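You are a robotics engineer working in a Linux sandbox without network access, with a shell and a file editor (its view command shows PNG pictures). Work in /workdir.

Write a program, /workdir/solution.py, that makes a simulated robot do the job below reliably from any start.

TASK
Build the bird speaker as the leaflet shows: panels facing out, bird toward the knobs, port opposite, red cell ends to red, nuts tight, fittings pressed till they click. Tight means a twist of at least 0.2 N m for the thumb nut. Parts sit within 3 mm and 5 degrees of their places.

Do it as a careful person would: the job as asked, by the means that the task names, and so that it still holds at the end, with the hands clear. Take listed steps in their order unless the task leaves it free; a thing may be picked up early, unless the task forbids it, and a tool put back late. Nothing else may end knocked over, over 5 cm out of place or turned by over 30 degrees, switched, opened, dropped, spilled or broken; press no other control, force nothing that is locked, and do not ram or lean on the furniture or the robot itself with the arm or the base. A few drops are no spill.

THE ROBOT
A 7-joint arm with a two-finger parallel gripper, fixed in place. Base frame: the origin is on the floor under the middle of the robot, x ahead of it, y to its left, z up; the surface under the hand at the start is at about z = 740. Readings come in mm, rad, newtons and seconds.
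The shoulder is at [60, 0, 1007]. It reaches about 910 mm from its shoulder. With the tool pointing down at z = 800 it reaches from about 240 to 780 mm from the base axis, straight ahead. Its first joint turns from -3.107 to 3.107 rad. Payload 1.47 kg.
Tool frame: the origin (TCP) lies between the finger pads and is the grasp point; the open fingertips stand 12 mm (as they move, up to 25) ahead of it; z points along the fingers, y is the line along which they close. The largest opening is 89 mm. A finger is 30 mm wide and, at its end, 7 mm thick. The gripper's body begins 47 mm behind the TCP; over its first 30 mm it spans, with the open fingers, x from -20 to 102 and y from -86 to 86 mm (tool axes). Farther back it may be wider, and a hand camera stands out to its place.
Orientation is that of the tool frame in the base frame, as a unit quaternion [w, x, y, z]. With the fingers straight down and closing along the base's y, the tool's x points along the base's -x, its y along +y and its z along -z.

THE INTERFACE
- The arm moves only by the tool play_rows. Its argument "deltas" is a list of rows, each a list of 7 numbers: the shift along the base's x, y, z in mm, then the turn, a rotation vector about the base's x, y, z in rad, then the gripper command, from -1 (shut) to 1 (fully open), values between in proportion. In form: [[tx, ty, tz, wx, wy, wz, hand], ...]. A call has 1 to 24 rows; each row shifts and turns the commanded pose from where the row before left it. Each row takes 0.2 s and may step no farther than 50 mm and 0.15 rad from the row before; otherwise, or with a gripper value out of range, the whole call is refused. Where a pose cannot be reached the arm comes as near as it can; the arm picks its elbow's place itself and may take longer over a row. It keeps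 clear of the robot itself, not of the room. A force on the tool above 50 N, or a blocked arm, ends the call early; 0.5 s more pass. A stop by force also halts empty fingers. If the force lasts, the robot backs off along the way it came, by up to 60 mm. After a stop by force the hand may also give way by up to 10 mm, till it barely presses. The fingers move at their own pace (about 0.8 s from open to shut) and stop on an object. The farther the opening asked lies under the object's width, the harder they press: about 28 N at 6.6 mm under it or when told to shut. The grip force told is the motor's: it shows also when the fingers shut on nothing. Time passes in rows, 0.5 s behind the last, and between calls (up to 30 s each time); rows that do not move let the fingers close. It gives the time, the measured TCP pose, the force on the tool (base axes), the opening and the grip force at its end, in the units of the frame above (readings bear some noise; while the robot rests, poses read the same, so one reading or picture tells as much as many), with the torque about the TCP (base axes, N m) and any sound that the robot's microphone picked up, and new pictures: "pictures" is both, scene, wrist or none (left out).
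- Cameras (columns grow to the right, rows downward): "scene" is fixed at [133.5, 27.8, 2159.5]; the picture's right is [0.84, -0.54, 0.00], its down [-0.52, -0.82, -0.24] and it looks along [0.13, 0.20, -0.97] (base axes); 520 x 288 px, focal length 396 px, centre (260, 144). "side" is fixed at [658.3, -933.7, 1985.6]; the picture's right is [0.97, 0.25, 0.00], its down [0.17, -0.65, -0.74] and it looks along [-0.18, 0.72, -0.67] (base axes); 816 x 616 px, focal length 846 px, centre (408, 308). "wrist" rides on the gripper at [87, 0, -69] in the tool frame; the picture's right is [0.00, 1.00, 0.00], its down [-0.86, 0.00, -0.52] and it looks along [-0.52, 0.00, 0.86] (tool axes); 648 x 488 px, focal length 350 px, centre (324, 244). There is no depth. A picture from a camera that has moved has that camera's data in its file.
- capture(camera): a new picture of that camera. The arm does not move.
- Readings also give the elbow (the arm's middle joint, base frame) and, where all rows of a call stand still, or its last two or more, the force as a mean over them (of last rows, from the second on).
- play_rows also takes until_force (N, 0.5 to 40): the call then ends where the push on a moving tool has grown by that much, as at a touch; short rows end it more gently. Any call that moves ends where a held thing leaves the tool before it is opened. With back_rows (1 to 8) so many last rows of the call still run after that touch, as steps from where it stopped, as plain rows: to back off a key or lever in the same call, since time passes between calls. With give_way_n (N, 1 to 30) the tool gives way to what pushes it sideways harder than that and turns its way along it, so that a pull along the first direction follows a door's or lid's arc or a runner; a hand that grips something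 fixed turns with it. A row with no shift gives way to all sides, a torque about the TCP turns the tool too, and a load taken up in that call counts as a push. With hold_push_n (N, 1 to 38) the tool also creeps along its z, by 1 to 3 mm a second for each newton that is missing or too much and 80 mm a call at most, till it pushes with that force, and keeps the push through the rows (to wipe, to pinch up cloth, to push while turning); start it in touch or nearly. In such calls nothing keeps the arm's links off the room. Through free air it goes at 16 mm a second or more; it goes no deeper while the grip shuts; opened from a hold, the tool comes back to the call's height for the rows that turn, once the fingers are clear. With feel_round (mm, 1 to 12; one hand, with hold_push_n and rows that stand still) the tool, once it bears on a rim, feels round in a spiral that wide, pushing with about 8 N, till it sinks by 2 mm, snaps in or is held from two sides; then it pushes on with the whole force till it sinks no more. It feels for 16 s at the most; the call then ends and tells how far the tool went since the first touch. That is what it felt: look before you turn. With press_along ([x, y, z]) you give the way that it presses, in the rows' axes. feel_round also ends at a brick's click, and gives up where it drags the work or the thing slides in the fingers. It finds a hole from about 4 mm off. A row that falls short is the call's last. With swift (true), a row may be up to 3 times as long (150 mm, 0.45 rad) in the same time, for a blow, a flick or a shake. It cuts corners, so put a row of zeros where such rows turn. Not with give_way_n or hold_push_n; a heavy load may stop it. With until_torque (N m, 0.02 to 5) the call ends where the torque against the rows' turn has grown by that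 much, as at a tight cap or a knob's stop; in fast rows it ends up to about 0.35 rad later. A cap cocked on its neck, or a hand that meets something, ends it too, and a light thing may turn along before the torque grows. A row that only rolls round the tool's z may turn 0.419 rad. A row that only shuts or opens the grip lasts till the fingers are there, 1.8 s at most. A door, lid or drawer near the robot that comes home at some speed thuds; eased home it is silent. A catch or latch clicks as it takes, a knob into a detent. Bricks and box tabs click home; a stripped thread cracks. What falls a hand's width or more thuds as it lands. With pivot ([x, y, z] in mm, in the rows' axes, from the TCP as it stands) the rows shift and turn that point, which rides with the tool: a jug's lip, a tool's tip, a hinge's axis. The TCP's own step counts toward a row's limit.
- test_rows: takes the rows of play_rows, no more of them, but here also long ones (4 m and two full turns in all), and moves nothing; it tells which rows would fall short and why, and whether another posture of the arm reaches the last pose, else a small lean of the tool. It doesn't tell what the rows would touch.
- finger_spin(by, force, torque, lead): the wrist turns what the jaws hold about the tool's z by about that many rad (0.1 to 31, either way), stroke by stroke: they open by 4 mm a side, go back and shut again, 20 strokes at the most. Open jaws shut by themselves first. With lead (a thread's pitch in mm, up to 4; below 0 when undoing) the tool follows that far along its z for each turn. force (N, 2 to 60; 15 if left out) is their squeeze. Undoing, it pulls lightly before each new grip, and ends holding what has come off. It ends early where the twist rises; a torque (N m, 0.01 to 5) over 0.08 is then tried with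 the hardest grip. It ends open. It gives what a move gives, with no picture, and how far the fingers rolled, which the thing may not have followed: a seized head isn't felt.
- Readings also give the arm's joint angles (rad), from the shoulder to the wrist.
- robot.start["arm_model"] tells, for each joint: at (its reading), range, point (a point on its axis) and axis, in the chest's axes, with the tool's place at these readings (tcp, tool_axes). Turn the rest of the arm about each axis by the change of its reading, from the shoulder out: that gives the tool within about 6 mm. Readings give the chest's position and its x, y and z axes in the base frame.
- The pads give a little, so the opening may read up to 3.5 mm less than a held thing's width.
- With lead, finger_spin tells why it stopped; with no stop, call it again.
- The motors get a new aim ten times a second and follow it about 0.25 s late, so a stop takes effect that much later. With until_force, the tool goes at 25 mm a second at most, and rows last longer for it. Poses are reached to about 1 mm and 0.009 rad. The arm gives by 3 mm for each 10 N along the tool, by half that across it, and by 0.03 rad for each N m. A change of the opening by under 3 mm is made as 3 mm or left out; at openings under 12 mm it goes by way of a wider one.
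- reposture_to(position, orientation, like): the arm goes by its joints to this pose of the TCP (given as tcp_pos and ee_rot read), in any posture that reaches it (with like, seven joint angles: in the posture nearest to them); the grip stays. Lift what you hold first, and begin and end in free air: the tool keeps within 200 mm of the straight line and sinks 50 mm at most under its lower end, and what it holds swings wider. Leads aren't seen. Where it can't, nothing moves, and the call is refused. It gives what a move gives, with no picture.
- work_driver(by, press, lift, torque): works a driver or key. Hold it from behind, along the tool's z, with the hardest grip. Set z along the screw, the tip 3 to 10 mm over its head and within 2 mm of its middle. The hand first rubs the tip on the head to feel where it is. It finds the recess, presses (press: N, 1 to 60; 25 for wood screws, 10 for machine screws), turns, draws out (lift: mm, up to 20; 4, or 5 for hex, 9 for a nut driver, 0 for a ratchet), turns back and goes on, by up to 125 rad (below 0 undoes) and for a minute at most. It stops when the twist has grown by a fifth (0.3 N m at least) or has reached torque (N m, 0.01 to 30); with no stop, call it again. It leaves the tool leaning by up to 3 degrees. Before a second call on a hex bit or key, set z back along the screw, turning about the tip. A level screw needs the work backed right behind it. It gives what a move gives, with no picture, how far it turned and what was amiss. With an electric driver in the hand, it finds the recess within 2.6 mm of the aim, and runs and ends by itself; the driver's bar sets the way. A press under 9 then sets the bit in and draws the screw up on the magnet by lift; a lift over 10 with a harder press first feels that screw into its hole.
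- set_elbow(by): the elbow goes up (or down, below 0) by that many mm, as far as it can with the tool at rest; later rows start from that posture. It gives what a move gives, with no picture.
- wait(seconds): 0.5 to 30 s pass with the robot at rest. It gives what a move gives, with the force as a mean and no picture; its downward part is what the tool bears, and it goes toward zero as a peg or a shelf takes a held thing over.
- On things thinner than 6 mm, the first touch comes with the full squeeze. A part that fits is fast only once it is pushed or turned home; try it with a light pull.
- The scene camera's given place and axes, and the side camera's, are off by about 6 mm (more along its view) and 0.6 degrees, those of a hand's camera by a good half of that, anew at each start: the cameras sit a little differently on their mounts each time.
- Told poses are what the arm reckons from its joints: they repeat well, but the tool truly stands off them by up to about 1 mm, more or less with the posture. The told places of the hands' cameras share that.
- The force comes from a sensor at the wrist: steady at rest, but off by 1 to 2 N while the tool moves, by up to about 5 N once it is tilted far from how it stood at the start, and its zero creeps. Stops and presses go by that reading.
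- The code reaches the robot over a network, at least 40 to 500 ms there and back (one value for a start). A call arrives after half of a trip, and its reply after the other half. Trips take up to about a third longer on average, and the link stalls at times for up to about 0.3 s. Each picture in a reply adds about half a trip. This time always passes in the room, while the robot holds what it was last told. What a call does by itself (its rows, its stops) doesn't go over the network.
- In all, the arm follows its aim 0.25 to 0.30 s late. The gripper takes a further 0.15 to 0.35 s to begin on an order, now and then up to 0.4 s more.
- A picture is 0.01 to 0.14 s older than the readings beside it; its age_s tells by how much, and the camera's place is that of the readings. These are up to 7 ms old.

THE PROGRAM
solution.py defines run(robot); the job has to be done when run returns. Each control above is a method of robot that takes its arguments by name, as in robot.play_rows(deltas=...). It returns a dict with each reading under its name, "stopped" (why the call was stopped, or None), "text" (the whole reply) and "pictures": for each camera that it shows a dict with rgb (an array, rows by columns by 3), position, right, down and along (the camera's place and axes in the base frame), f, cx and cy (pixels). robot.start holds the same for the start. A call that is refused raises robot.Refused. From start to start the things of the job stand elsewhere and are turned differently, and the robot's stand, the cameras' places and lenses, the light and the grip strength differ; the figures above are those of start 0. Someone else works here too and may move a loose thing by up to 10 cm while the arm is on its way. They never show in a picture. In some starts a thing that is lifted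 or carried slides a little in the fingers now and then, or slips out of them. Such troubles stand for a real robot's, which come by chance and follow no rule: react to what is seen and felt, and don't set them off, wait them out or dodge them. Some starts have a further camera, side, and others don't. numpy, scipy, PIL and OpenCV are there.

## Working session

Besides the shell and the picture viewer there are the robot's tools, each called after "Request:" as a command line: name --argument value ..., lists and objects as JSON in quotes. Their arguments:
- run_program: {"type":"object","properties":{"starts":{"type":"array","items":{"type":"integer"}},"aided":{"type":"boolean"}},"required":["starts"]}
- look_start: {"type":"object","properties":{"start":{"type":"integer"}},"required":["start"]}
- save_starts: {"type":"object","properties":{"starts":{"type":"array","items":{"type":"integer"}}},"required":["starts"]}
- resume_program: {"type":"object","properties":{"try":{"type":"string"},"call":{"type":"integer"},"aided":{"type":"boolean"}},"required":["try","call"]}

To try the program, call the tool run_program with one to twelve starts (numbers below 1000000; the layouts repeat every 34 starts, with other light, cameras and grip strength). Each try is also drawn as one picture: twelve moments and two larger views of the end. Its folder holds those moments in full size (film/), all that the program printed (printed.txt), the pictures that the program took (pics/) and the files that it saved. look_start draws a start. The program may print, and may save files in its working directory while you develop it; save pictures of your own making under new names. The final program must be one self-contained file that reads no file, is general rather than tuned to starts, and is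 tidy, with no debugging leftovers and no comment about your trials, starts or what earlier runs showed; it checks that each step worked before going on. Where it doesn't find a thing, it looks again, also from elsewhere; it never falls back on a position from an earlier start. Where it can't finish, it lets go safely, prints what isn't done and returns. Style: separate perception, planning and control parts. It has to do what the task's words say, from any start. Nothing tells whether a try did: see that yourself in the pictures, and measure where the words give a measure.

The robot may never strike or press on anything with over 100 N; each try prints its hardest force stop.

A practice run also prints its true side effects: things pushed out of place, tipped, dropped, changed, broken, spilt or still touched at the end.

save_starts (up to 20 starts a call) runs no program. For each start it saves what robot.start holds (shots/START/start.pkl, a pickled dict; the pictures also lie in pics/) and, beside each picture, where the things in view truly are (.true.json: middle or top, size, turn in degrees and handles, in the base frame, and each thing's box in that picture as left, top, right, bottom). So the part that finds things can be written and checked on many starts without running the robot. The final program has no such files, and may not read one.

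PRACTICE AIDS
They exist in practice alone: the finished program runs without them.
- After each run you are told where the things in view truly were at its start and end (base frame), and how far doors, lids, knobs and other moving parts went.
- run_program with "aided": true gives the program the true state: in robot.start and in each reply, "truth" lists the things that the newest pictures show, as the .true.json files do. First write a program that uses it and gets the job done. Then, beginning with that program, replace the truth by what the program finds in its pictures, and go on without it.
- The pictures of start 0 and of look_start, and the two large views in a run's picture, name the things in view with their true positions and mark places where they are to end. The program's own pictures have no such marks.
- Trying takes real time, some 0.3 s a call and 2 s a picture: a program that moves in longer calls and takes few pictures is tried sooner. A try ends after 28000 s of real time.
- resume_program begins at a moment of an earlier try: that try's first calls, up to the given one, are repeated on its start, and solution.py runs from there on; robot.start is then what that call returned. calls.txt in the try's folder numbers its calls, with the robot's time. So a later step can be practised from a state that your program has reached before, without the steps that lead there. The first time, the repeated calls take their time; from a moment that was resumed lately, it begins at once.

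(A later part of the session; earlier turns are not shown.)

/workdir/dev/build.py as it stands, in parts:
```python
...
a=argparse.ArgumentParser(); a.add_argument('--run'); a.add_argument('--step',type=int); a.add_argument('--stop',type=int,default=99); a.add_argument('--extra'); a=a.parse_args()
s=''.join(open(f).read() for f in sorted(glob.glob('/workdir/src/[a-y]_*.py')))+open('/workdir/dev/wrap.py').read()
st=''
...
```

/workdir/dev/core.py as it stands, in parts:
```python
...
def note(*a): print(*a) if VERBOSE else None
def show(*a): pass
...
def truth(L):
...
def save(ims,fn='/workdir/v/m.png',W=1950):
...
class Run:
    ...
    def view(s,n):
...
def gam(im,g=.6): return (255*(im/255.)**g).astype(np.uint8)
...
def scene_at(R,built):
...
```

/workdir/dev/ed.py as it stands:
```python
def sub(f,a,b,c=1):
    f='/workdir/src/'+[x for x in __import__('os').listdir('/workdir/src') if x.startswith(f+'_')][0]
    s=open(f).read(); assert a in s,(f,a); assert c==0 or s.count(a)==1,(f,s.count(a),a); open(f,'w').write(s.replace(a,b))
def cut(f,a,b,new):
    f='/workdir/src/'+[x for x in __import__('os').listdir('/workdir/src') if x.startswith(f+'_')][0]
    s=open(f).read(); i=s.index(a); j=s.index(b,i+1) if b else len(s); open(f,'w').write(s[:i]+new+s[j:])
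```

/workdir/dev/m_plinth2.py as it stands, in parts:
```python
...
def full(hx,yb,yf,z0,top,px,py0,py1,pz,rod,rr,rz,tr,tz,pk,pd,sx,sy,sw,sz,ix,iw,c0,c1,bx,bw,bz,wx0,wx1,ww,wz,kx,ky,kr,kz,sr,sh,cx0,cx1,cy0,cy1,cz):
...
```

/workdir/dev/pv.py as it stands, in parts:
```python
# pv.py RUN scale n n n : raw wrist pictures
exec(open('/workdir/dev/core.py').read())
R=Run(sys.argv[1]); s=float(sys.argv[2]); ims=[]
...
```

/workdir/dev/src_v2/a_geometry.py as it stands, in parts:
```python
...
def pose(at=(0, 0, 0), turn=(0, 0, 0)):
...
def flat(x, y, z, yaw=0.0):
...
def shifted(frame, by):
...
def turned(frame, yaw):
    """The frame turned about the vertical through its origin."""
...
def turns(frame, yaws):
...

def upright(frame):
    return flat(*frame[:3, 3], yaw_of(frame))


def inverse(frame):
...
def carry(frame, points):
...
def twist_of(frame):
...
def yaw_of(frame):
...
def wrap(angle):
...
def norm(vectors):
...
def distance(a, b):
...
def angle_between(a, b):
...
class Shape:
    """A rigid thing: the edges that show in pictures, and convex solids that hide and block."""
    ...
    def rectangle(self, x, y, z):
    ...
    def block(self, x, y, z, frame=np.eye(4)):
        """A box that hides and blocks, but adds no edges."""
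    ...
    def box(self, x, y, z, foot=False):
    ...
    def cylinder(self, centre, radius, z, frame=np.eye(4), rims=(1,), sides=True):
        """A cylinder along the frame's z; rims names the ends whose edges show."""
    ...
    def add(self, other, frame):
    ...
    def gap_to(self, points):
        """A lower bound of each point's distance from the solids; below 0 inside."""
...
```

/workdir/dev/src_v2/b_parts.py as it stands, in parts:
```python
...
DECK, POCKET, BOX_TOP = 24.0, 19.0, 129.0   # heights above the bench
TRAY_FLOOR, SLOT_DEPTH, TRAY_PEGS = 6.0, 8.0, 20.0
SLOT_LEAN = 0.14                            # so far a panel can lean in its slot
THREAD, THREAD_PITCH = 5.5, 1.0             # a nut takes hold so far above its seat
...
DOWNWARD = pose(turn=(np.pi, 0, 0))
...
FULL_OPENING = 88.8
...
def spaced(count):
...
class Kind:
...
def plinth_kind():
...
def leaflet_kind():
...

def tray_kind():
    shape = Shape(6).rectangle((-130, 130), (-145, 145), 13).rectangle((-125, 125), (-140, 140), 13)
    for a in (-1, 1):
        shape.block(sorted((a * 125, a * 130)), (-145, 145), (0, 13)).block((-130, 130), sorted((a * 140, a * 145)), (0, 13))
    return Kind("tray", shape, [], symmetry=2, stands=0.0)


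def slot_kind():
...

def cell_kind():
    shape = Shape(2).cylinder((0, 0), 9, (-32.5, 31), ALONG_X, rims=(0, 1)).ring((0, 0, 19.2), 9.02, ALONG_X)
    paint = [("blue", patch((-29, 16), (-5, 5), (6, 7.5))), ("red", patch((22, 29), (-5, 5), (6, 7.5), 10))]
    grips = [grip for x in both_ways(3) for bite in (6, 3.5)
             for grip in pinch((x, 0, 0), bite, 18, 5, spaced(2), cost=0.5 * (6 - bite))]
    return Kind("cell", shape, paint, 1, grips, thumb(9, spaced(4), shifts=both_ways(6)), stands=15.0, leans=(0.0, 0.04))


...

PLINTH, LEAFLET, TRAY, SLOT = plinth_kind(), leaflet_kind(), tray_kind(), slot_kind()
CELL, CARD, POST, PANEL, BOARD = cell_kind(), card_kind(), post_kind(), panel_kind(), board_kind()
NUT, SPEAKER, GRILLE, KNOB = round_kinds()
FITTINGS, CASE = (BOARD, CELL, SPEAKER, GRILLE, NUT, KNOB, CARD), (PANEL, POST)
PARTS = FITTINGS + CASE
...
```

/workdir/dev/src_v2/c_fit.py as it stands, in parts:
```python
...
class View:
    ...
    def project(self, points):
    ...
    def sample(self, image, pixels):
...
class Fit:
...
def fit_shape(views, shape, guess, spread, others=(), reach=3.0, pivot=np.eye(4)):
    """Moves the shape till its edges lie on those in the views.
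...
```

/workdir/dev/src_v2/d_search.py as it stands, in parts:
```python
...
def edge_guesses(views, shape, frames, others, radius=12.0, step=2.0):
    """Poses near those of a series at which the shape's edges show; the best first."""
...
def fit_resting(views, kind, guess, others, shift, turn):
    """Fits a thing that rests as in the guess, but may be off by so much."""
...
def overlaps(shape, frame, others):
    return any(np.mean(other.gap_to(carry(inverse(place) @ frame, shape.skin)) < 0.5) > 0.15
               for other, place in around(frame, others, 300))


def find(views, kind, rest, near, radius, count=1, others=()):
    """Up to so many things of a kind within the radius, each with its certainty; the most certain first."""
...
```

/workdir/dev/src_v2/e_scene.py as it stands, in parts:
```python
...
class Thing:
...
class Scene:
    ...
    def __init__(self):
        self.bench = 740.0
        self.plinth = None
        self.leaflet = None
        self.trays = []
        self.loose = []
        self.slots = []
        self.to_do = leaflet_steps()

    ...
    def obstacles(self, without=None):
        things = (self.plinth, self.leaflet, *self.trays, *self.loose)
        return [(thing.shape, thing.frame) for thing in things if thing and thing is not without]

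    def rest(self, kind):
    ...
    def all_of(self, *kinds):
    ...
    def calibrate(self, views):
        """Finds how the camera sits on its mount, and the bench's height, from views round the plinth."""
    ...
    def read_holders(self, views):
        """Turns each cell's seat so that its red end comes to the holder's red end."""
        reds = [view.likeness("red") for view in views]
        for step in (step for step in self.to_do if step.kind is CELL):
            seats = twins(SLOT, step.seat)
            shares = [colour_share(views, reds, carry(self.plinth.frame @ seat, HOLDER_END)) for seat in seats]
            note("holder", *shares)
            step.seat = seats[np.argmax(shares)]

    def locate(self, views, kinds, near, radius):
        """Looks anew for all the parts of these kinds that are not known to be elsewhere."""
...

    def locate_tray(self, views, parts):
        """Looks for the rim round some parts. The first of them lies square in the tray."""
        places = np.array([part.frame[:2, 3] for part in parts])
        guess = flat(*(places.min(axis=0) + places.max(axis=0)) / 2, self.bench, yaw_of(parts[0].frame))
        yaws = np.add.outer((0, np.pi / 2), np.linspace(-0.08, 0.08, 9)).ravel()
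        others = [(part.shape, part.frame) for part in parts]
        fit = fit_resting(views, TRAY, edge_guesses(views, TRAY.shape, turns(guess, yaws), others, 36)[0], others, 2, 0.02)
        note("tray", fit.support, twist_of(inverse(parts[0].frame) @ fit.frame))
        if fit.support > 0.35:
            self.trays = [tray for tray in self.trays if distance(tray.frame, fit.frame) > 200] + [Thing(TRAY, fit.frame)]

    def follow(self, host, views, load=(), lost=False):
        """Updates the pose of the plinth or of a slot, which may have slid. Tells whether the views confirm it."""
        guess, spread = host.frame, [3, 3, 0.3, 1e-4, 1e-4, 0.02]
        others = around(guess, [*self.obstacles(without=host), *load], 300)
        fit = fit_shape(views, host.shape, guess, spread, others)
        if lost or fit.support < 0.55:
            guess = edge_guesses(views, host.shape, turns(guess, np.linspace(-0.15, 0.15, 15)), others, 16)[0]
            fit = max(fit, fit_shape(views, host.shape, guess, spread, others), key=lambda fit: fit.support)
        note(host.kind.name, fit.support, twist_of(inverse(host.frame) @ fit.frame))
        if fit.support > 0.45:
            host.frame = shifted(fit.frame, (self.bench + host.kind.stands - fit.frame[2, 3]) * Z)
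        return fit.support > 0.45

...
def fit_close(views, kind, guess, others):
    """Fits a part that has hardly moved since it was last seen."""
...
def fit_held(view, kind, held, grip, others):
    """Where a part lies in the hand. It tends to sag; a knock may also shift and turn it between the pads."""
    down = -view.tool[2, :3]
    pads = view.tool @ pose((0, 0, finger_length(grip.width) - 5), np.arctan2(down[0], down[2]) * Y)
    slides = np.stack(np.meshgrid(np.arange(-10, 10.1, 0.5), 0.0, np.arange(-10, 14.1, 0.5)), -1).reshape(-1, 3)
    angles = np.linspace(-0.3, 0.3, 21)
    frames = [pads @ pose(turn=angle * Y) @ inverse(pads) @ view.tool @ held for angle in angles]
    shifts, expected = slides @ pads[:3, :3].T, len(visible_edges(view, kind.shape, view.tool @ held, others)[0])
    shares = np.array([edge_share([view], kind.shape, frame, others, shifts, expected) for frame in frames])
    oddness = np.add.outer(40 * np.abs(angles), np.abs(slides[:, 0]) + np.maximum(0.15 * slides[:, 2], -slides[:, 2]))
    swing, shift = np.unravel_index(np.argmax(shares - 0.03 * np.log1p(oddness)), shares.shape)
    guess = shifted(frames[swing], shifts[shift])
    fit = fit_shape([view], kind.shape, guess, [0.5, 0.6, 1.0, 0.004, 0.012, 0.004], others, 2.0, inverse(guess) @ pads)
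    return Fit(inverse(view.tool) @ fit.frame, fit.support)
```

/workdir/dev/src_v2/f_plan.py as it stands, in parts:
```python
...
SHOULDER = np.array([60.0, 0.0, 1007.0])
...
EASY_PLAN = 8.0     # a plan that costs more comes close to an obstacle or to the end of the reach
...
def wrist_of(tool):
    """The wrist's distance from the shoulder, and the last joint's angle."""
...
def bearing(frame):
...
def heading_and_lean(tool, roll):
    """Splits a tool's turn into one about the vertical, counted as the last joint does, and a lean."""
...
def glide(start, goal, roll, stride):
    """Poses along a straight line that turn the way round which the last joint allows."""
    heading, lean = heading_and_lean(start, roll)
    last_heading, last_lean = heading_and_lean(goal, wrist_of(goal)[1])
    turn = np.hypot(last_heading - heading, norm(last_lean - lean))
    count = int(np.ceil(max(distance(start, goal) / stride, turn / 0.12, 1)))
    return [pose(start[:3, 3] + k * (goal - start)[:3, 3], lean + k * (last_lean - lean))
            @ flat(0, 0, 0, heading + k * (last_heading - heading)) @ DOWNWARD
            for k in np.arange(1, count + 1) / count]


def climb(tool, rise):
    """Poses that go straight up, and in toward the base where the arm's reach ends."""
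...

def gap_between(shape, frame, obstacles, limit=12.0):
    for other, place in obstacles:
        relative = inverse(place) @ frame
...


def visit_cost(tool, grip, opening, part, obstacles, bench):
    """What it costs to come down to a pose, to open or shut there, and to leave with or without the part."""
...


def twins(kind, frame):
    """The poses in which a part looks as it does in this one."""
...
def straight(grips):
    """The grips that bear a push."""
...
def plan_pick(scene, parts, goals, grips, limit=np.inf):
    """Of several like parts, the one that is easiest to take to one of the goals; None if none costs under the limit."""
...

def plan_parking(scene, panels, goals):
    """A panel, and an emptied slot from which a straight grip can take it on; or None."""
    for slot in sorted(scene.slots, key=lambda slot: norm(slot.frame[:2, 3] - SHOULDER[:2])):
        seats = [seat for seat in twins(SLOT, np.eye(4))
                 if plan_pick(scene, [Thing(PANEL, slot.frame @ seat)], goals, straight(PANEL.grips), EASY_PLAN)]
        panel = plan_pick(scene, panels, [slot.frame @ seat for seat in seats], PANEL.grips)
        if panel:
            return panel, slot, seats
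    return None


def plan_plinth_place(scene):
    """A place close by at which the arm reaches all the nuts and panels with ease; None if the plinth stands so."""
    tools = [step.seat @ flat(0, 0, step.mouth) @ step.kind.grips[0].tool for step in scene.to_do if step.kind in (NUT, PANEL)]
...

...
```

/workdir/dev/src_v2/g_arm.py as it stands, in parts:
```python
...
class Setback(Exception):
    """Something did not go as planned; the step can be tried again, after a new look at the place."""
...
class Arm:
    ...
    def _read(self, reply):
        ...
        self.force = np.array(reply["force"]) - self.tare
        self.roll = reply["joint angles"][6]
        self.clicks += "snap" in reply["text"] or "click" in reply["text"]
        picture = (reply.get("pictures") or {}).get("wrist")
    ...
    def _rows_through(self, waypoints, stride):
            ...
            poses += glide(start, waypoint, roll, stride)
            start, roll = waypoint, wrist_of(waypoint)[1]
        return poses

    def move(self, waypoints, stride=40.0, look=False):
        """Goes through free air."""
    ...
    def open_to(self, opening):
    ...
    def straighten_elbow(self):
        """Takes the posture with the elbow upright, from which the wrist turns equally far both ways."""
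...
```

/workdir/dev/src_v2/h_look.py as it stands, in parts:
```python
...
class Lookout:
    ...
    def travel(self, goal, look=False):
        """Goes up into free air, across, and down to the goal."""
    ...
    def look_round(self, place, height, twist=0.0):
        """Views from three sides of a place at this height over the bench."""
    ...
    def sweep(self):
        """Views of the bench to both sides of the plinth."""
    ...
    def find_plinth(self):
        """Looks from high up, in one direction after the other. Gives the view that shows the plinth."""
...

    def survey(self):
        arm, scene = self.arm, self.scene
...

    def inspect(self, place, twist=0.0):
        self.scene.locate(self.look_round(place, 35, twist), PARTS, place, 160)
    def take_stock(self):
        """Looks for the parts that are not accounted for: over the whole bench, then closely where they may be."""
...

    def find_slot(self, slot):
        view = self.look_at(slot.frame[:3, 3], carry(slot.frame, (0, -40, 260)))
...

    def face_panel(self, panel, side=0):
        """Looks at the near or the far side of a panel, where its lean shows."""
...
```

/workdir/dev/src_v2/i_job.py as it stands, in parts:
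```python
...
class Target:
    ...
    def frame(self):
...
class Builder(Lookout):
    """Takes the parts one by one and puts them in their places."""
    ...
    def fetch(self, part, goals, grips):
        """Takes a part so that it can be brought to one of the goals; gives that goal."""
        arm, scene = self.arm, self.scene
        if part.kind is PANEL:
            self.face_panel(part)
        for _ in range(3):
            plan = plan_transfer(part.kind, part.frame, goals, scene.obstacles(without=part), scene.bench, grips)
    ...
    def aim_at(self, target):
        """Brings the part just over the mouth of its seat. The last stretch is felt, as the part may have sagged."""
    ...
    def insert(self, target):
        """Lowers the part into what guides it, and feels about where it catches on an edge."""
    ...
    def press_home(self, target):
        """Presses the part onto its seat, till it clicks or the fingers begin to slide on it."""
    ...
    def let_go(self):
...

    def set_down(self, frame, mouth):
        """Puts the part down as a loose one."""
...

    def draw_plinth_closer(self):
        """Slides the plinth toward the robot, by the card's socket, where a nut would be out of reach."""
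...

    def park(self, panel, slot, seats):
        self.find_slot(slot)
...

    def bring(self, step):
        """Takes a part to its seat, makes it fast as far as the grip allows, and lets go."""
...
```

```bash
cd /workdir && cat > /tmp/e1.py <<'E'
exec(open('/workdir/dev/ed.py').read())
# trays
cut('b','def tray_kind():','def cell_kind():','''def slot_shape(length, gap, depth):
    shape = Shape(2)
    for a in (-1, 1):
        shape.box((-length / 2, length / 2), sorted((a * gap / 2, a * (gap / 2 + 6))), (0, depth), foot=True)
    return shape


def tray_kinds():
    case, fittings = Shape(4), Shape(4)
    for shape in (case, fittings):
        shape.rectangle((-130, 130), (-145, 145), 13).rectangle((-125, 125), (-140, 140), 13)
        for a in (-1, 1):
            shape.block(sorted((a * 125, a * 130)), (-145, 145), (0, 13)).block((-130, 130), sorted((a * 140, a * 145)), (0, 13))
    for slot in PANEL_SLOTS:
        case.add(slot_shape(80, 8.6, PANEL_SLOT_DEPTH), slot)
    for x in (-90, -30, 30, 90):
        case.cylinder((x, -92), 2.5, (TRAY_FLOOR, 18), rims=(0, 1))
    for x in (-80, 10):
        fittings.box((x - 4, x + 4), (0, 110), (TRAY_FLOOR, 16), foot=True)
    fittings.add(slot_shape(50, 2.2, CARD_SLOT_DEPTH), CARD_SLOT)
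    return Kind("case tray", case, [], 1, stands=0.0), Kind("fittings tray", fittings, [], 1, stands=0.0)


''')
sub('b','''TRAY_FLOOR, SLOT_DEPTH, TRAY_PEGS = 6.0, 8.0, 20.0
''','''TRAY_FLOOR, PANEL_SLOT_DEPTH, CARD_SLOT_DEPTH = 6.0, 8.0, 12.0
PANEL_SLOTS = [flat(x, y, TRAY_FLOOR) for y in (15, 100) for x in (-60, 60)]    # in the trays' frames
CARD_SLOT = flat(-78, -52, TRAY_FLOOR)
''')
sub('b','''PLINTH, LEAFLET, TRAY, SLOT = plinth_kind(), leaflet_kind(), tray_kind(), slot_kind()
''','''PLINTH, LEAFLET = plinth_kind(), leaflet_kind()
CASE_TRAY, FITTINGS_TRAY = tray_kinds()
''')
sub('a','''def upright(frame):''','''def either_way(frame):
    return [frame, frame @ flat(0, 0, 0, np.pi)]


def upright(frame):''')
sub('e','''        self.trays = []
        self.loose = []
        self.slots = []
''','''        self.trays = {}
        self.loose = []
''')
sub('e','*self.trays, *self.loose)','*self.trays.values(), *self.loose)')
sub('e','seats = twins(SLOT, step.seat)','seats = either_way(step.seat)')
cut('e','    def locate_tray(','    def follow(','''    def locate_tray(self, views, kind, parts):
        """Looks for the tray round some parts, the first of which lies square in it. Tells whether it shows."""
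        places = np.array([part.frame[:2, 3] for part in parts])
        guess = flat(*(places.min(axis=0) + places.max(axis=0)) / 2, self.bench, yaw_of(parts[0].frame))
        yaws = np.add.outer(spaced(4), np.linspace(-0.08, 0.08, 9)).ravel()
        others = [(part.shape, part.frame) for part in parts]
        fit = max((fit_resting(views, kind, start, others, 2, 0.02)
                   for start in edge_guesses(views, kind.shape, turns(guess, yaws), others, 50)[:4]), key=lambda fit: fit.support)
        note("tray", fit.support, twist_of(inverse(parts[0].frame) @ fit.frame))
        if fit.support > 0.4:
            self.trays[kind] = Thing(kind, fit.frame)
        return fit.support > 0.4

    def free_slots(self):
        """The slots of the case tray that nothing stands in or lies on, in the tray's frame."""
        tray = self.trays[CASE_TRAY]
        things = [(thing.shape, thing.frame) for thing in self.loose]
        return [slot for slot in PANEL_SLOTS if gap_between(PANEL.shape, tray.frame @ slot, things) > 2]

''')
sub('e','"""Updates the pose of the plinth or of a slot,','"""Updates the pose of the plinth or of a tray,')
sub('d','np.mean(other.gap_to(carry(inverse(place) @ frame, shape.skin)) < 0.5) > 0.15','np.mean(other.gap_to(carry(inverse(place) @ frame, shape.skin)) < 0.5) > 0.2')
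cut('e','    guess = shifted(frames[swing], shifts[shift])',None,'''    stays, moves = (fit_shape([view], kind.shape, guess, [0.5, 0.6, 1.0, 0.004, 0.012, 0.004], others, 2.0, inverse(guess) @ pads)
                    for guess in (view.tool @ held, shifted(frames[swing], shifts[shift])))
    fit = moves if moves.support > max(stays.support + 0.03, 0.35) else stays
    return Fit(inverse(view.tool) @ fit.frame, fit.support)
''')
# move gap_between to geometry
s=open('/workdir/src/f_plan.py').read(); i=s.index('def gap_between'); j=s.index('def visit_cost'); g=s[i:j]
open('/workdir/src/f_plan.py','w').write(s[:i]+s[j:])
open('/workdir/src/a_geometry.py','a').write('\n\n'+g.rstrip()+'\n\n')
sub('f','''    last_heading, last_lean = heading_and_lean(goal, wrist_of(goal)[1])
''','''    last_heading, last_lean = heading_and_lean(goal, roll if angle_between(start, goal) < 0.2 else wrist_of(goal)[1])
''')
cut('f','def plan_parking(','def plan_plinth_place','''def plan_parking(scene, panels, goals):
    """A panel, and the seats in a free slot from which a straight grip can take it on; or None."""
    tray = scene.trays[CASE_TRAY]
    for slot in sorted(scene.free_slots(), key=lambda slot: distance(tray.frame @ slot, pose(SHOULDER))):
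        seats = [seat for seat in either_way(slot)
                 if plan_pick(scene, [Thing(PANEL, tray.frame @ seat)], goals, straight(PANEL.grips), EASY_PLAN)]
        panel = plan_pick(scene, panels, [tray.frame @ seat for seat in seats], PANEL.grips)
        if panel:
            return panel, seats
    return None


''')
sub('g','''        self.roll = reply["joint angles"][6]
''','''        self.swivel, self.roll = reply["joint angles"][2], reply["joint angles"][6]
''')
sub('g','''            start, roll = waypoint, wrist_of(waypoint)[1]
''','''            start, roll = waypoint, roll if angle_between(start, waypoint) < 0.2 else wrist_of(waypoint)[1]
''')
E
python3 /tmp/e1.py; grep -n "SLOT\b\|slots\|SLOT_DEPTH\|TRAY_PEGS\|\bTRAY\b" src/*.py dev/wrap.py dev/core.py | cut -c1-150
```

```text
src/b_parts.py:9:TRAY_FLOOR, PANEL_SLOT_DEPTH, CARD_SLOT_DEPTH = 6.0, 8.0, 12.0
src/b_parts.py:11:CARD_SLOT = flat(-78, -52, TRAY_FLOOR)
src/b_parts.py:214:        case.add(slot_shape(80, 8.6, PANEL_SLOT_DEPTH), slot)
src/b_parts.py:219:    fittings.add(slot_shape(50, 2.2, CARD_SLOT_DEPTH), CARD_SLOT)
src/e_scene.py:94:    def free_slots(self):
src/e_scene.py:95:        """The slots of the case tray that nothing stands in or lies on, in the tray's frame."""
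src/f_plan.py:160:    for slot in sorted(scene.free_slots(), key=lambda slot: distance(tray.frame @ slot, pose(SHOULDER))):
src/h_look.py:145:            self.scene.slots.remove(slot)
src/i_job.py:81:            scene.slots.append(Thing(SLOT, upright(part.frame)))
src/i_job.py:250:        self.scene.slots = [slot for slot in self.scene.slots if distance(slot.frame, frame) > 30]
src/i_job.py:256:            return self.set_down(hold.part.frame, TRAY_PEGS)
src/i_job.py:257:        for slot in sorted(scene.slots, key=lambda slot: norm(slot.frame[:2, 3] - SHOULDER[:2])):
src/i_job.py:258:            if plan_goal(scene, PANEL, hold.grip, hold.held, twins(SLOT, slot.frame)) is not None:
src/i_job.py:260:                goal = plan_goal(scene, PANEL, hold.grip, hold.held, twins(SLOT, slot.frame))
src/i_job.py:262:                    return self.set_down(goal, SLOT_DEPTH)
src/i_job.py:307:        self.set_down(self.fetch(panel, [slot.frame @ seat for seat in seats], PANEL.grips), SLOT_DEPTH)
dev/wrap.py:7:_KINDS = {k.name: k for k in (PLINTH, LEAFLET, TRAY, SLOT, CELL, CARD, POST, PANEL, BOARD, NUT, SPEAKER, GRILLE, KNOB)}
dev/wrap.py:35:                loose=[th(t) for t in s.loose], trays=[th(t) for t in s.trays], slots=[th(t) for t in s.slots], built=20 - len(s.to_do)
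dev/wrap.py:46:    for k in ("loose", "trays", "slots"): setattr(s, k, [th(d) for d in st.get(k, [])])
dev/core.py:50:K={k.name:k for k in (*PARTS,TRAY,SLOT,PLINTH,LEAFLET)}
dev/core.py:54:    for k in ('loose','trays','slots'): setattr(S,k,[th(d) for d in st[k]])
```

```bash
cd /workdir && cat > /tmp/e2.py <<'E'
exec(open('/workdir/dev/ed.py').read())
cut('h','    def find_slot(','    def face_panel','')
cut('h','    def survey(self):','    def inspect(','''    def limber_up(self):
        """Takes the hand to a place from which the arm can set its elbow upright, and does so."""
        arm, height = self.arm, self.scene.bench + 360
        arm.move([*climb(arm.aim, height - arm.aim[2, 3]), flat(340, 290, height, 0.8) @ DOWNWARD])
        arm.straighten_elbow()

    def survey(self):
        scene = self.scene
        self.limber_up()
        views = [self.find_plinth()]
        self.calibrate(views[0])
        views += self.sweep()
        centre = scene.plinth.frame[:3, 3]
        for _, frame in find(views, LEAFLET, scene.rest(LEAFLET), centre, 400):
            scene.leaflet = Thing(LEAFLET, frame)
        for tray, kinds, height in ((FITTINGS_TRAY, FITTINGS, 20), (CASE_TRAY, CASE, 60)):
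            scene.locate(views, [kind for kind in kinds if kind is not CARD], centre, 520)
            if not scene.all_of(*kinds):
                raise Setback(f"the {tray.name} is not to be seen")
            places = np.array([thing.frame[:2, 3] for thing in scene.all_of(*kinds)])
            middle = np.mean(np.percentile(places, (15, 85), axis=0), axis=0)
            scene.loose = [thing for thing in scene.loose if thing.kind not in kinds]
            close = self.look_round(middle, height)
            scene.locate(close, kinds, middle, 280)
            if not (scene.all_of(kinds[0]) and scene.locate_tray(close, tray, scene.all_of(*kinds))):
                raise Setback(f"the {tray.name} is not to be made out")
        self.take_stock()
        show("survey", views, scene.obstacles(), False)

''')
sub('i','''        if part.kind is PANEL:
            scene.slots.append(Thing(SLOT, upright(part.frame)))
''','')
cut('i','    def set_down(','    def draw_plinth_closer','''    def set_in_slot(self, target):
        self.aim_at(target)
        self.insert(target)
        self.press_home(target)
        part = self.let_go()
        part.frame = target.frame
        self.scene.loose.append(part)

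    def put_back(self):
        raise Setback("todo")

''')
cut('i','    def park(','    def bring','''    def park(self, panel, seats):
        tray = self.scene.trays[CASE_TRAY]
        goal = self.fetch(panel, [tray.frame @ seat for seat in seats], PANEL.grips)
        self.set_in_slot(Target(tray, inverse(tray.frame) @ goal, PANEL_SLOT_DEPTH))

''')
s=open('/workdir/dev/wrap.py').read()
s=s.replace('LEAFLET, TRAY, SLOT, CELL','LEAFLET, CASE_TRAY, FITTINGS_TRAY, CELL').replace('trays=[th(t) for t in s.trays], slots=[th(t) for t in s.slots]','trays=[th(t) for t in s.trays.values()]')
s=s.replace('''    for k in ("loose", "trays", "slots"): setattr(s, k, [th(d) for d in st.get(k, [])])
''','''    s.loose = [th(d) for d in st["loose"]]
    for k, d in zip((FITTINGS_TRAY, CASE_TRAY), st["trays"]): s.trays[k] = Thing(k, max(either_way(d["frame"]), key=lambda f: f[:2, 1] @ f[:2, 3]))
''')
open('/workdir/dev/wrap.py','w').write(s)
s=open('/workdir/dev/core.py').read()
s=s.replace('*PARTS,TRAY,SLOT,','*PARTS,CASE_TRAY,FITTINGS_TRAY,').replace('''    for k in ('loose','trays','slots'): setattr(S,k,[th(d) for d in st[k]])
''','''    S.loose=[th(d) for d in st['loose']]
    for k,d in zip((FITTINGS_TRAY,CASE_TRAY),st['trays']): S.trays[k]=Thing(k,max(either_way(d['frame']),key=lambda f:f[:2,1]@f[:2,3]))
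''')
open('/workdir/dev/core.py','w').write(s)
E
python3 /tmp/e2.py
cat > /tmp/q7.py <<'E'
exec(open('/workdir/dev/core.py').read())
VERBOSE=True
for r in ('021_start5','021_start10','021_start17','021_start8','020_start4','021_start13'):
    R=Run(r); S=scene_at(R,0); ns=[int(l.split()[0]) for l in open(R.d+'/log.txt') if l.split()[1]=='tray']
    for k,kinds,n in zip((FITTINGS_TRAY,CASE_TRAY),(FITTINGS,CASE),ns):
        V=[R.view(m) for m in [m for m in R.f if m<=n][-3:]]; old=S.trays[k].frame; t0=time.time()
        S.locate_tray(V,k,S.all_of(*kinds)); print('   ',r,twist_of(inverse(old)@S.trays[k].frame),'%.1fs'%(time.time()-t0))
E
python3 /tmp/q7.py
```

```text
tray 0.6549492516916927 [-55.406 -35.191 -15.951   0.      0.     -1.573]
    021_start5 [-0.004 -0.019  0.079  0.     0.     0.   ] 3.2s
tray 0.7558171561096889 [60.209 15.084 -5.472  0.    -0.006  3.139]
    021_start5 [-0.014  0.422  0.168 -0.    -0.     0.001] 4.2s
tray 0.6649281012009193 [-55.207 -35.197 -14.558  -0.      0.     -1.571]
    021_start10 [-0.556  0.106  0.3   -0.    -0.    -0.003] 3.1s
tray 0.6125648810996421 [ -60.421 -100.189   -5.112   -0.004    0.      -0.008]
    021_start10 [-0.028  0.198  0.046 -0.    -0.     0.   ] 3.9s
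tray 0.7401283976381625 [-54.992 -34.73  -14.893  -0.     -0.     -1.572]
    021_start17 [ 0.111  0.024  0.321  0.    -0.     0.001] 3.1s
tray 0.7069081491622298 [60.256 11.78  -5.721  0.001 -0.057 -3.14 ]
    021_start17 [ 4.645  0.043  0.226  0.    -0.    -0.   ] 4.0s
tray 0.6307568151991791 [-55.125 -36.454 -16.387   0.      0.     -1.57 ]
    021_start8 [-0.01   0.027 -0.003 -0.     0.    -0.   ] 3.2s
tray 0.620589192674094 [59.677 14.943 -5.199 -0.    -0.001  3.139]
    021_start8 [ 0.009  0.528  0.439 -0.     0.    -0.001] 4.2s
tray 0.6644908211200605 [-55.368 -34.911 -15.8     0.     -0.     -1.573]
    020_start4 [ 0.005  0.095  0.026 -0.     0.    -0.   ] 3.2s
tray 0.7083321445334315 [-60.003  15.314  -4.418  -0.      0.137  -3.137]
    020_start4 [-0.255  0.398  0.211 -0.    -0.    -0.   ] 4.2s
tray 0.6589301028499918 [-55.137 -35.044 -15.14    0.      0.     -1.573]
    021_start13 [-0.126  0.008  0.214 -0.     0.     0.   ] 3.0s
tray 0.7257299940763631 [60.316 15.212 -5.432 -0.    -0.008  3.139]
    021_start13 [-0.019  0.49   0.174 -0.     0.     0.   ] 4.0s
```

```bash
cd /workdir && cat > dev/x3.py <<'E'

def _exp(self):
    arm, scene = self.arm, self.scene
    tray = scene.trays[CASE_TRAY].frame
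    jobs = [(NUT,-90,-45,1.9),(NUT,-30,-45,1.2),(NUT,30,-45,1.9),(KNOB,90,-45,1.9),(KNOB,60,-110,1.2),(SPEAKER,-60,55,1.9),(GRILLE,60,55,1.9)]
    for kind,x,y,tilt in jobs:
        part = scene.all_of(kind)[0]
        grips=[g for g in kind.grips if g.tool[2,0]<-0.25] or kind.grips
        try: self.fetch(part, twins(kind, part.frame), grips)
        except Setback as e: note("EXP fail",e); continue
        at = pose(carry(tray,(x,y,0)))
        tool = flat(*at[:2,3], scene.bench+120, bearing(at)+np.pi) @ DOWNWARD
        if abs(wrist_of(tool)[1])>1.5: tool = turned(tool,np.pi)
        self.travel(shifted(tool,90*Z))
        sg = 1 if (tool@pose(turn=.5*Y))[2,0]>0 else -1
        arm.move([shifted(tool,90*Z)@pose(turn=sg*tilt/2*Y), tool@pose(turn=sg*tilt*Y)])
        note("EXP",kind.name,arm.tool[:3,2],(arm.tool@self.hold.held)[:3,2])
        arm.open_to(FULL_OPENING); self.hold=None
        arm.move([shifted(tool,90*Z)@pose(turn=sg*tilt/2*Y), shifted(tool,90*Z)])
    for h in (35,-60):
        for y in (-60,40): self.look_round(carry(tray,(0,y,0)), h)
Builder.run=_exp
E
python3 dev/build.py --run 021_start0 --step 12 --extra dev/x3.py
```

```text
resume at call 353
```

Request:
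resume_program --try "021_start0" --call 353 --aided true

```text
start 0: the program ran to its end; ended at 710 s after 10 calls; force stops 0; side effects: spk nut0 is still touched; picture: runs/024_start0/film.png
truly, at the start (base frame, mm): speaker plinth middle [351.0, 387.0, 809.0], turned 163.0 degrees; corner post middle [12.0, 581.0, 796.0], turned -45.0 degrees; corner post middle [91.0, 584.0, 796.0], turned -154.0 degrees; corner post middle [152.0, 522.0, 796.0], turned 104.0 degrees; corner post middle [140.0, 454.0, 796.0], turned -45.0 degrees; bird panel middle [104.0, 631.0, 793.0], turned -45.0 degrees; port panel middle [193.0, 550.0, 793.0], turned -45.0 degrees; rosette panel middle [167.0, 695.0, 793.0], turned -45.0 degrees; rosette panel middle [252.0, 610.0, 793.0], turned -45.0 degrees; top board middle [599.0, 236.0, 761.0], turned -52.0 degrees; small loudspeaker middle [700.0, 169.0, 764.0], turned -52.0 degrees; brass grille middle [643.0, 122.0, 752.0], turned -52.0 degrees; amplifier card middle [484.0, 200.0, 771.0], turned -52.0 degrees; battery cell middle [548.0, 144.0, 755.0], turned -52.0 degrees; wooden knob middle [594.0, 75.0, 754.0], turned -52.0 degrees; battery cell middle [521.0, 123.0, 755.0], turned -52.0 degrees
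truly, at the end (base frame, mm): speaker plinth middle [351.0, 387.0, 809.0], turned 163.0 degrees; corner post middle [414.0, 402.0, 809.0], turned 163.0 degrees; corner post middle [382.0, 295.0, 809.0], turned 73.0 degrees; corner post middle [274.0, 327.0, 809.0], turned -17.0 degrees; corner post middle [306.0, 434.0, 809.0], turned -107.0 degrees; bird panel middle [360.0, 421.0, 811.0], turned 164.0 degrees; port panel middle [328.0, 309.0, 811.0], turned -17.0 degrees; top board middle [344.0, 365.0, 864.0], turned 73.0 degrees; small loudspeaker middle [700.0, 169.0, 764.0], turned -52.0 degrees; brass grille middle [643.0, 122.0, 752.0], turned -52.0 degrees; amplifier card middle [354.0, 400.0, 791.0], turned 163.0 degrees; battery cell middle [336.0, 335.0, 776.0], turned 164.0 degrees; wooden knob middle [594.0, 75.0, 754.0], turned -52.0 degrees; battery cell middle [344.0, 365.0, 777.0], turned 163.0 degrees; wooden knob middle [553.0, 42.0, 754.0], turned -52.0 degrees; thumb nut middle [44.0, 635.0, 887.0], turned -37.0 degrees
d"])
<run_path>.Setback: the arm was stopped: stopped in row 16: the arm was blocked (forearm on something outside); the commanded pose is now the measured one

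built 12
```

```bash
cd /workdir && awk '$1>=361' runs/024_start0/replies.txt | sed -e "s/ \[('.*//; s/| chest position.*//" | cut -c1-520
```

```text
361 play_rows {} 24 rows [-307.7   347.57  157.07    0.     -0.      1.9 ] hand -1.00 -> t: 703.8 | tcp_pos: [122.9, 529.8, 946.8] | ee_rot: [0.0, 0.847, 0.531, 0.001] | force: [-0.3, -0.3, 0.0] | moment: [0.05, -0.03, 0.02] | width: 25.6 | grip_force: 27.9 | joint angles: [1.126, 0.241, 0.36, 1.819, -0.096, 1.098, 0.4] | elbow: [94.1, 113.9, 1280.0] | joints allow a turn about the tool's z of: [2.618, -3.491] 
362 play_rows {} 5 rows [-76.93  86.89   4.22   0.    -0.     0.48] hand -1.00 -> t: 705.4 | tcp_pos: [45.8, 615.9, 950.9] | ee_rot: [0.0, 0.7, 0.714, 0.002] | force: [0.5, -0.2, 0.1] | moment: [0.02, 0.09, 0.0] | width: 25.6 | grip_force: 28.6 | joint angles: [1.307, 0.546, 0.396, 1.382, -0.216, 1.251, 0.127] | elbow: [90.9, 191.9, 1232.0] | joints allow a turn about the tool's z of: [3.142, -3.491] 
363 play_rows {} 17 rows [ -0.16   0.34 -90.01   1.9    0.05   0.  ] hand -1.00 -> t: 709.8 | tcp_pos: [46.7, 614.5, 886.7] | ee_rot: [0.528, -0.469, -0.483, -0.518] | force: [1.1, -2.5, -1.3] | moment: [0.16, 0.02, 0.17] | width: 25.6 | grip_force: 28.0 | joint angles: [1.288, 1.035, 0.349, 2.084, -0.145, -1.576, -0.293] | elbow: [120.0, 270.9, 1114.1] | joints allow a turn about the tool's z of: [4.712, -2.094] | the forearm leant on something, up to 96 N 
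```

View /workdir/runs/024_start0/film.png

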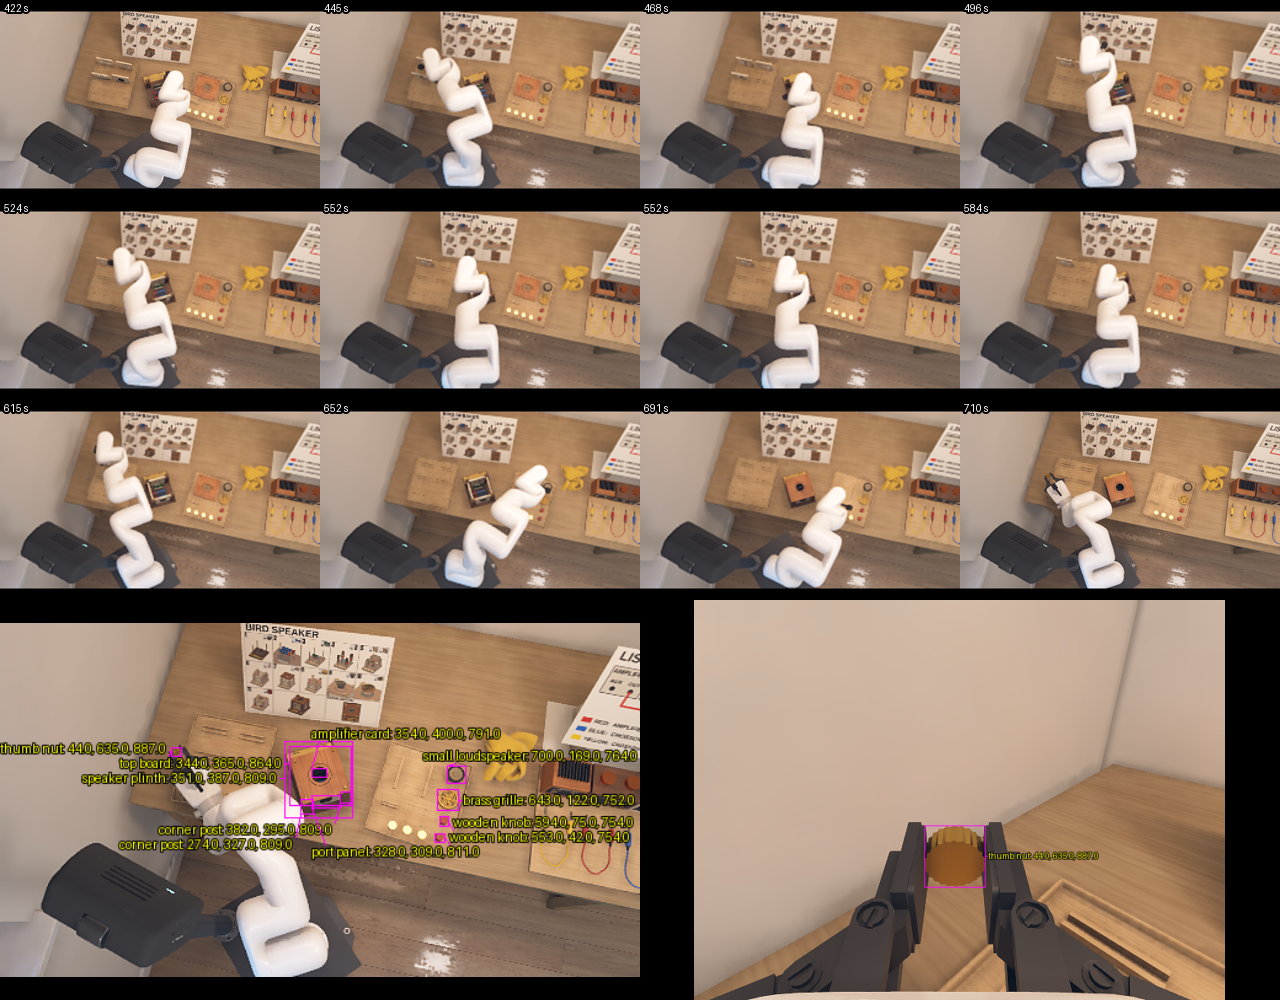

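```bash
cd /workdir && python3 - <<'E'
s=open('/workdir/dev/x3.py').read()
s=s.replace("jobs = [(NUT,-90,-45,1.9),(NUT,-30,-45,1.2),(NUT,30,-45,1.9),(KNOB,90,-45,1.9),(KNOB,60,-110,1.2),(SPEAKER,-60,55,1.9),(GRILLE,60,55,1.9)]",
"jobs = [(SPEAKER,-60,55,1.4),(GRILLE,60,55,1.4),(NUT,-90,-45,1.4),(NUT,-30,-45,1.4),(NUT,30,-45,1.4),(NUT,-60,-110,1.3),(KNOB,90,-45,1.4),(KNOB,60,-110,1.4)]")
s=s.replace("scene.bench+120","scene.bench+125").replace("grips=[g for g in kind.grips if g.tool[2,0]<-0.25] or kind.grips","grips=[g for g in kind.grips if g.tool[2,0]<-0.25] or kind.grips")
open('/workdir/dev/x3.py','w').write(s)
E
python3 dev/build.py --run 021_start0 --step 12 --extra dev/x3.py
```

```text
resume at call 353
```

Request:
resume_program --try "021_start0" --call 353 --aided true

```text
start 0: the program ran to its end; ended at 981 s after 119 calls; force stops 0; side effects: none; picture: runs/025_start0/film.png
truly, at the start (base frame, mm): speaker plinth middle [351.0, 387.0, 809.0], turned 163.0 degrees; corner post middle [12.0, 581.0, 796.0], turned -45.0 degrees; corner post middle [91.0, 584.0, 796.0], turned -154.0 degrees; corner post middle [152.0, 522.0, 796.0], turned 104.0 degrees; corner post middle [140.0, 454.0, 796.0], turned -45.0 degrees; bird panel middle [104.0, 631.0, 793.0], turned -45.0 degrees; port panel middle [193.0, 550.0, 793.0], turned -45.0 degrees; rosette panel middle [167.0, 695.0, 793.0], turned -45.0 degrees; rosette panel middle [252.0, 610.0, 793.0], turned -45.0 degrees; top board middle [599.0, 236.0, 761.0], turned -52.0 degrees; small loudspeaker middle [700.0, 169.0, 764.0], turned -52.0 degrees; brass grille middle [643.0, 122.0, 752.0], turned -52.0 degrees; amplifier card middle [484.0, 200.0, 771.0],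 turned -52.0 degrees; battery cell middle [548.0, 144.0, 755.0], turned -52.0 degrees; wooden knob middle [594.0, 75.0, 754.0], turned -52.0 degrees; battery cell middle [521.0, 123.0, 755.0], turned -52.0 degrees
truly, at the end (base frame, mm): speaker plinth middle [351.0, 387.0, 809.0], turned 163.0 degrees; corner post middle [414.0, 402.0, 809.0], turned 163.0 degrees; corner post middle [382.0, 295.0, 809.0], turned 73.0 degrees; corner post middle [274.0, 327.0, 809.0], turned -17.0 degrees; bird panel middle [360.0, 421.0, 811.0], turned 164.0 degrees; port panel middle [328.0, 309.0, 811.0], turned -17.0 degrees; rosette panel middle [400.0, 348.0, 811.0], turned 73.0 degrees; top board middle [344.0, 365.0, 864.0], turned 73.0 degrees; small loudspeaker middle [83.0, 623.0, 769.0], turned 168.0 degrees; brass grille middle [210.0, 607.0, 776.0], turned -15.0 degrees; amplifier card middle [354.0, 400.0, 791.0], turned 163.0 degrees; wooden knob middle [139.0, 515.0, 754.0], turned 135.0 degrees; wooden knob middle [182.0, 513.0, 758.0], turned -20.0 degrees; thumb nut middle [46.0, 637.0, 758.0], turned 3.0 degrees; thumb nut middle [109.0, 536.0, 753.0], turned 149.0 degrees; thumb nut middle [151.0, 596.0, 753.0], turned -165.0 degrees
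built 12
```

```bash
cd /workdir && grep EXP runs/025_start0/log.txt; python3 - <<'E'
exec(open('/workdir/dev/core.py').read())
R=Run('025_start0'); ks=sorted(R.f)[-12:]; print(ks); print([t for t in R.truth[-1][1] if t[0][:4] in('smal','bras','wood','thum')])
save([R.view(n).rgb[60:420,60:600] for n in (ks[0],ks[1],ks[6],ks[7])],W=1100)
E
```

```text
364 EXP loudspeaker [ 0.11  0.98 -0.16] [-0.11 -0.98 -0.14]
376 EXP grille [ 0.26  0.95 -0.17] [-0.26 -0.96 -0.13]
389 EXP thumb nut [-0.03  0.99 -0.17] [ 0.03 -0.99  0.17]
399 EXP thumb nut [ 0.04  0.99 -0.17] [-0.04 -0.99  0.17]
413 EXP thumb nut [ 0.12  0.94 -0.32] [-0.12 -0.94  0.32]
428 EXP thumb nut [-0.07  0.96 -0.27] [ 0.07 -0.96  0.27]
442 EXP knob [ 0.23  0.96 -0.17] [-0.23 -0.97 -0.13]
456 EXP knob [ 0.09  0.95 -0.3 ] [ 0.18 -0.97  0.18]
[461, 462, 463, 464, 465, 466, 467, 468, 469, 470, 471, 472]
[('small lou', 83.0, 623.0, 769.0, 168.0, 168), ('brass gri', 210.0, 607.0, 776.0, -15.0, 90), ('wooden kn', 139.0, 515.0, 754.0, 135.0, 180), ('wooden kn', 182.0, 513.0, 758.0, -20.0, 86), ('thumb nut', 46.0, 637.0, 758.0, 3.0, 83), ('thumb nut', 109.0, 536.0, 753.0, 149.0, 0), ('thumb nut', 151.0, 596.0, 753.0, -165.0, 0), ('thumb nut', 15.0, 542.0, 753.0, 46.0, 180)]
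```

View /workdir/v/m.png

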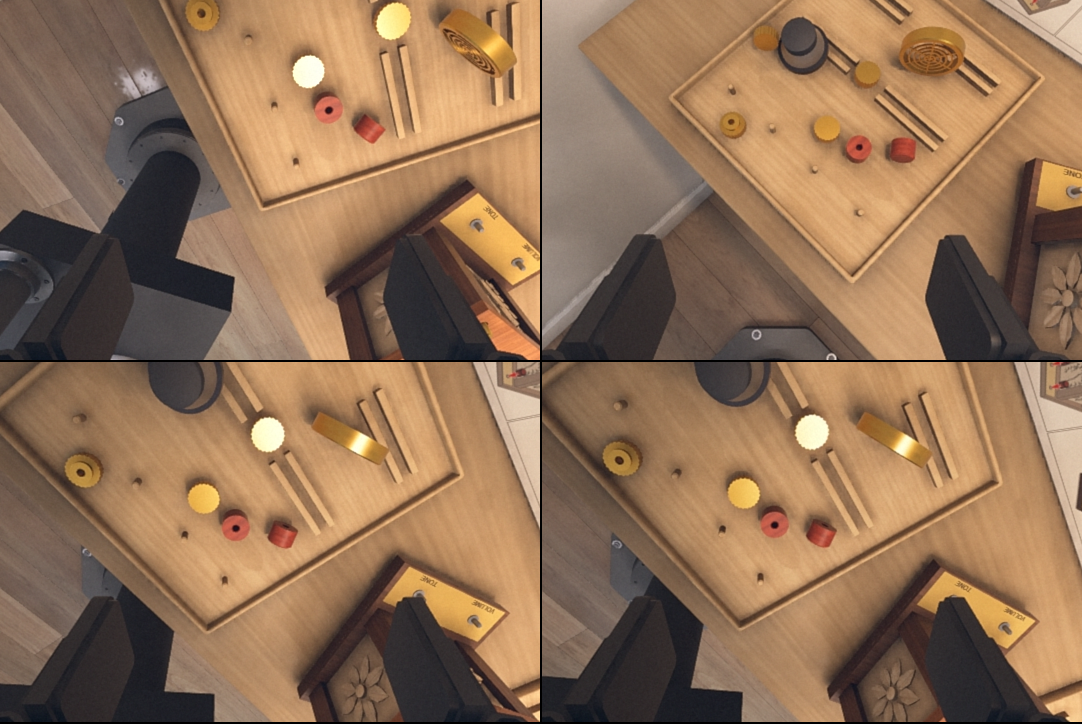

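```bash
cd /workdir && python3 - <<'E'
exec(open('/workdir/dev/core.py').read())
R=Run('025_start0'); R.mount=Run('021_start0').mount; ks=sorted(R.f)[-12:]
ims=[]
for c,r in (((83,623,769),42),((210,607,776),42)):
    for n in (ks[1],ks[3],ks[4],ks[5],ks[10]):
        v=R.view(n); u=v.project(np.array(c,float)).astype(int); s=int(r*350/norm(v.eye-c))
        im=v.rgb[max(u[1]-s,0):u[1]+s,max(u[0]-s,0):u[0]+s]
        if im.size: ims.append(gam(cv2.resize(im,(240,240),interpolation=cv2.INTER_CUBIC),.7))
R=Run('021_start0'); n=[int(l.split()[0]) for l in open(R.d+'/log.txt') if l.split()[1]=='spot'][-3]; S=scene_at(R,17); v=R.view(n); f=S.all_of(GRILLE)[0].frame
f=fit_close([v],GRILLE,f,[]).frame
xs,ys=np.meshgrid(np.arange(-32,32,.2),np.arange(32,-32,-.2)); im=v.sample(v.rgb,v.project(carry(f,np.dstack([xs,ys,np.full(xs.shape,12.5)])))).copy()
im[160,::25]=(0,0,255); im[161,::25]=(0,0,255); ims.append(im)
r,a=np.meshgrid(np.arange(0,31,1.),spaced(90)); print(v.sample(v.smooth,v.project(carry(f,np.dstack([r*np.cos(a),r*np.sin(a),r*0+12.5])))).mean(axis=(0,2)).round())
save(ims,W=1250)
E
```

```text
[ 92.  92.  85.  74.  78.  90.  75.  58.  55.  65.  85.  73.  56.  54.  62.  85.  74.  52.  50.  67.  92.  77.  53.  51.  52.  60.  89. 100. 100.  97.  96.]
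```

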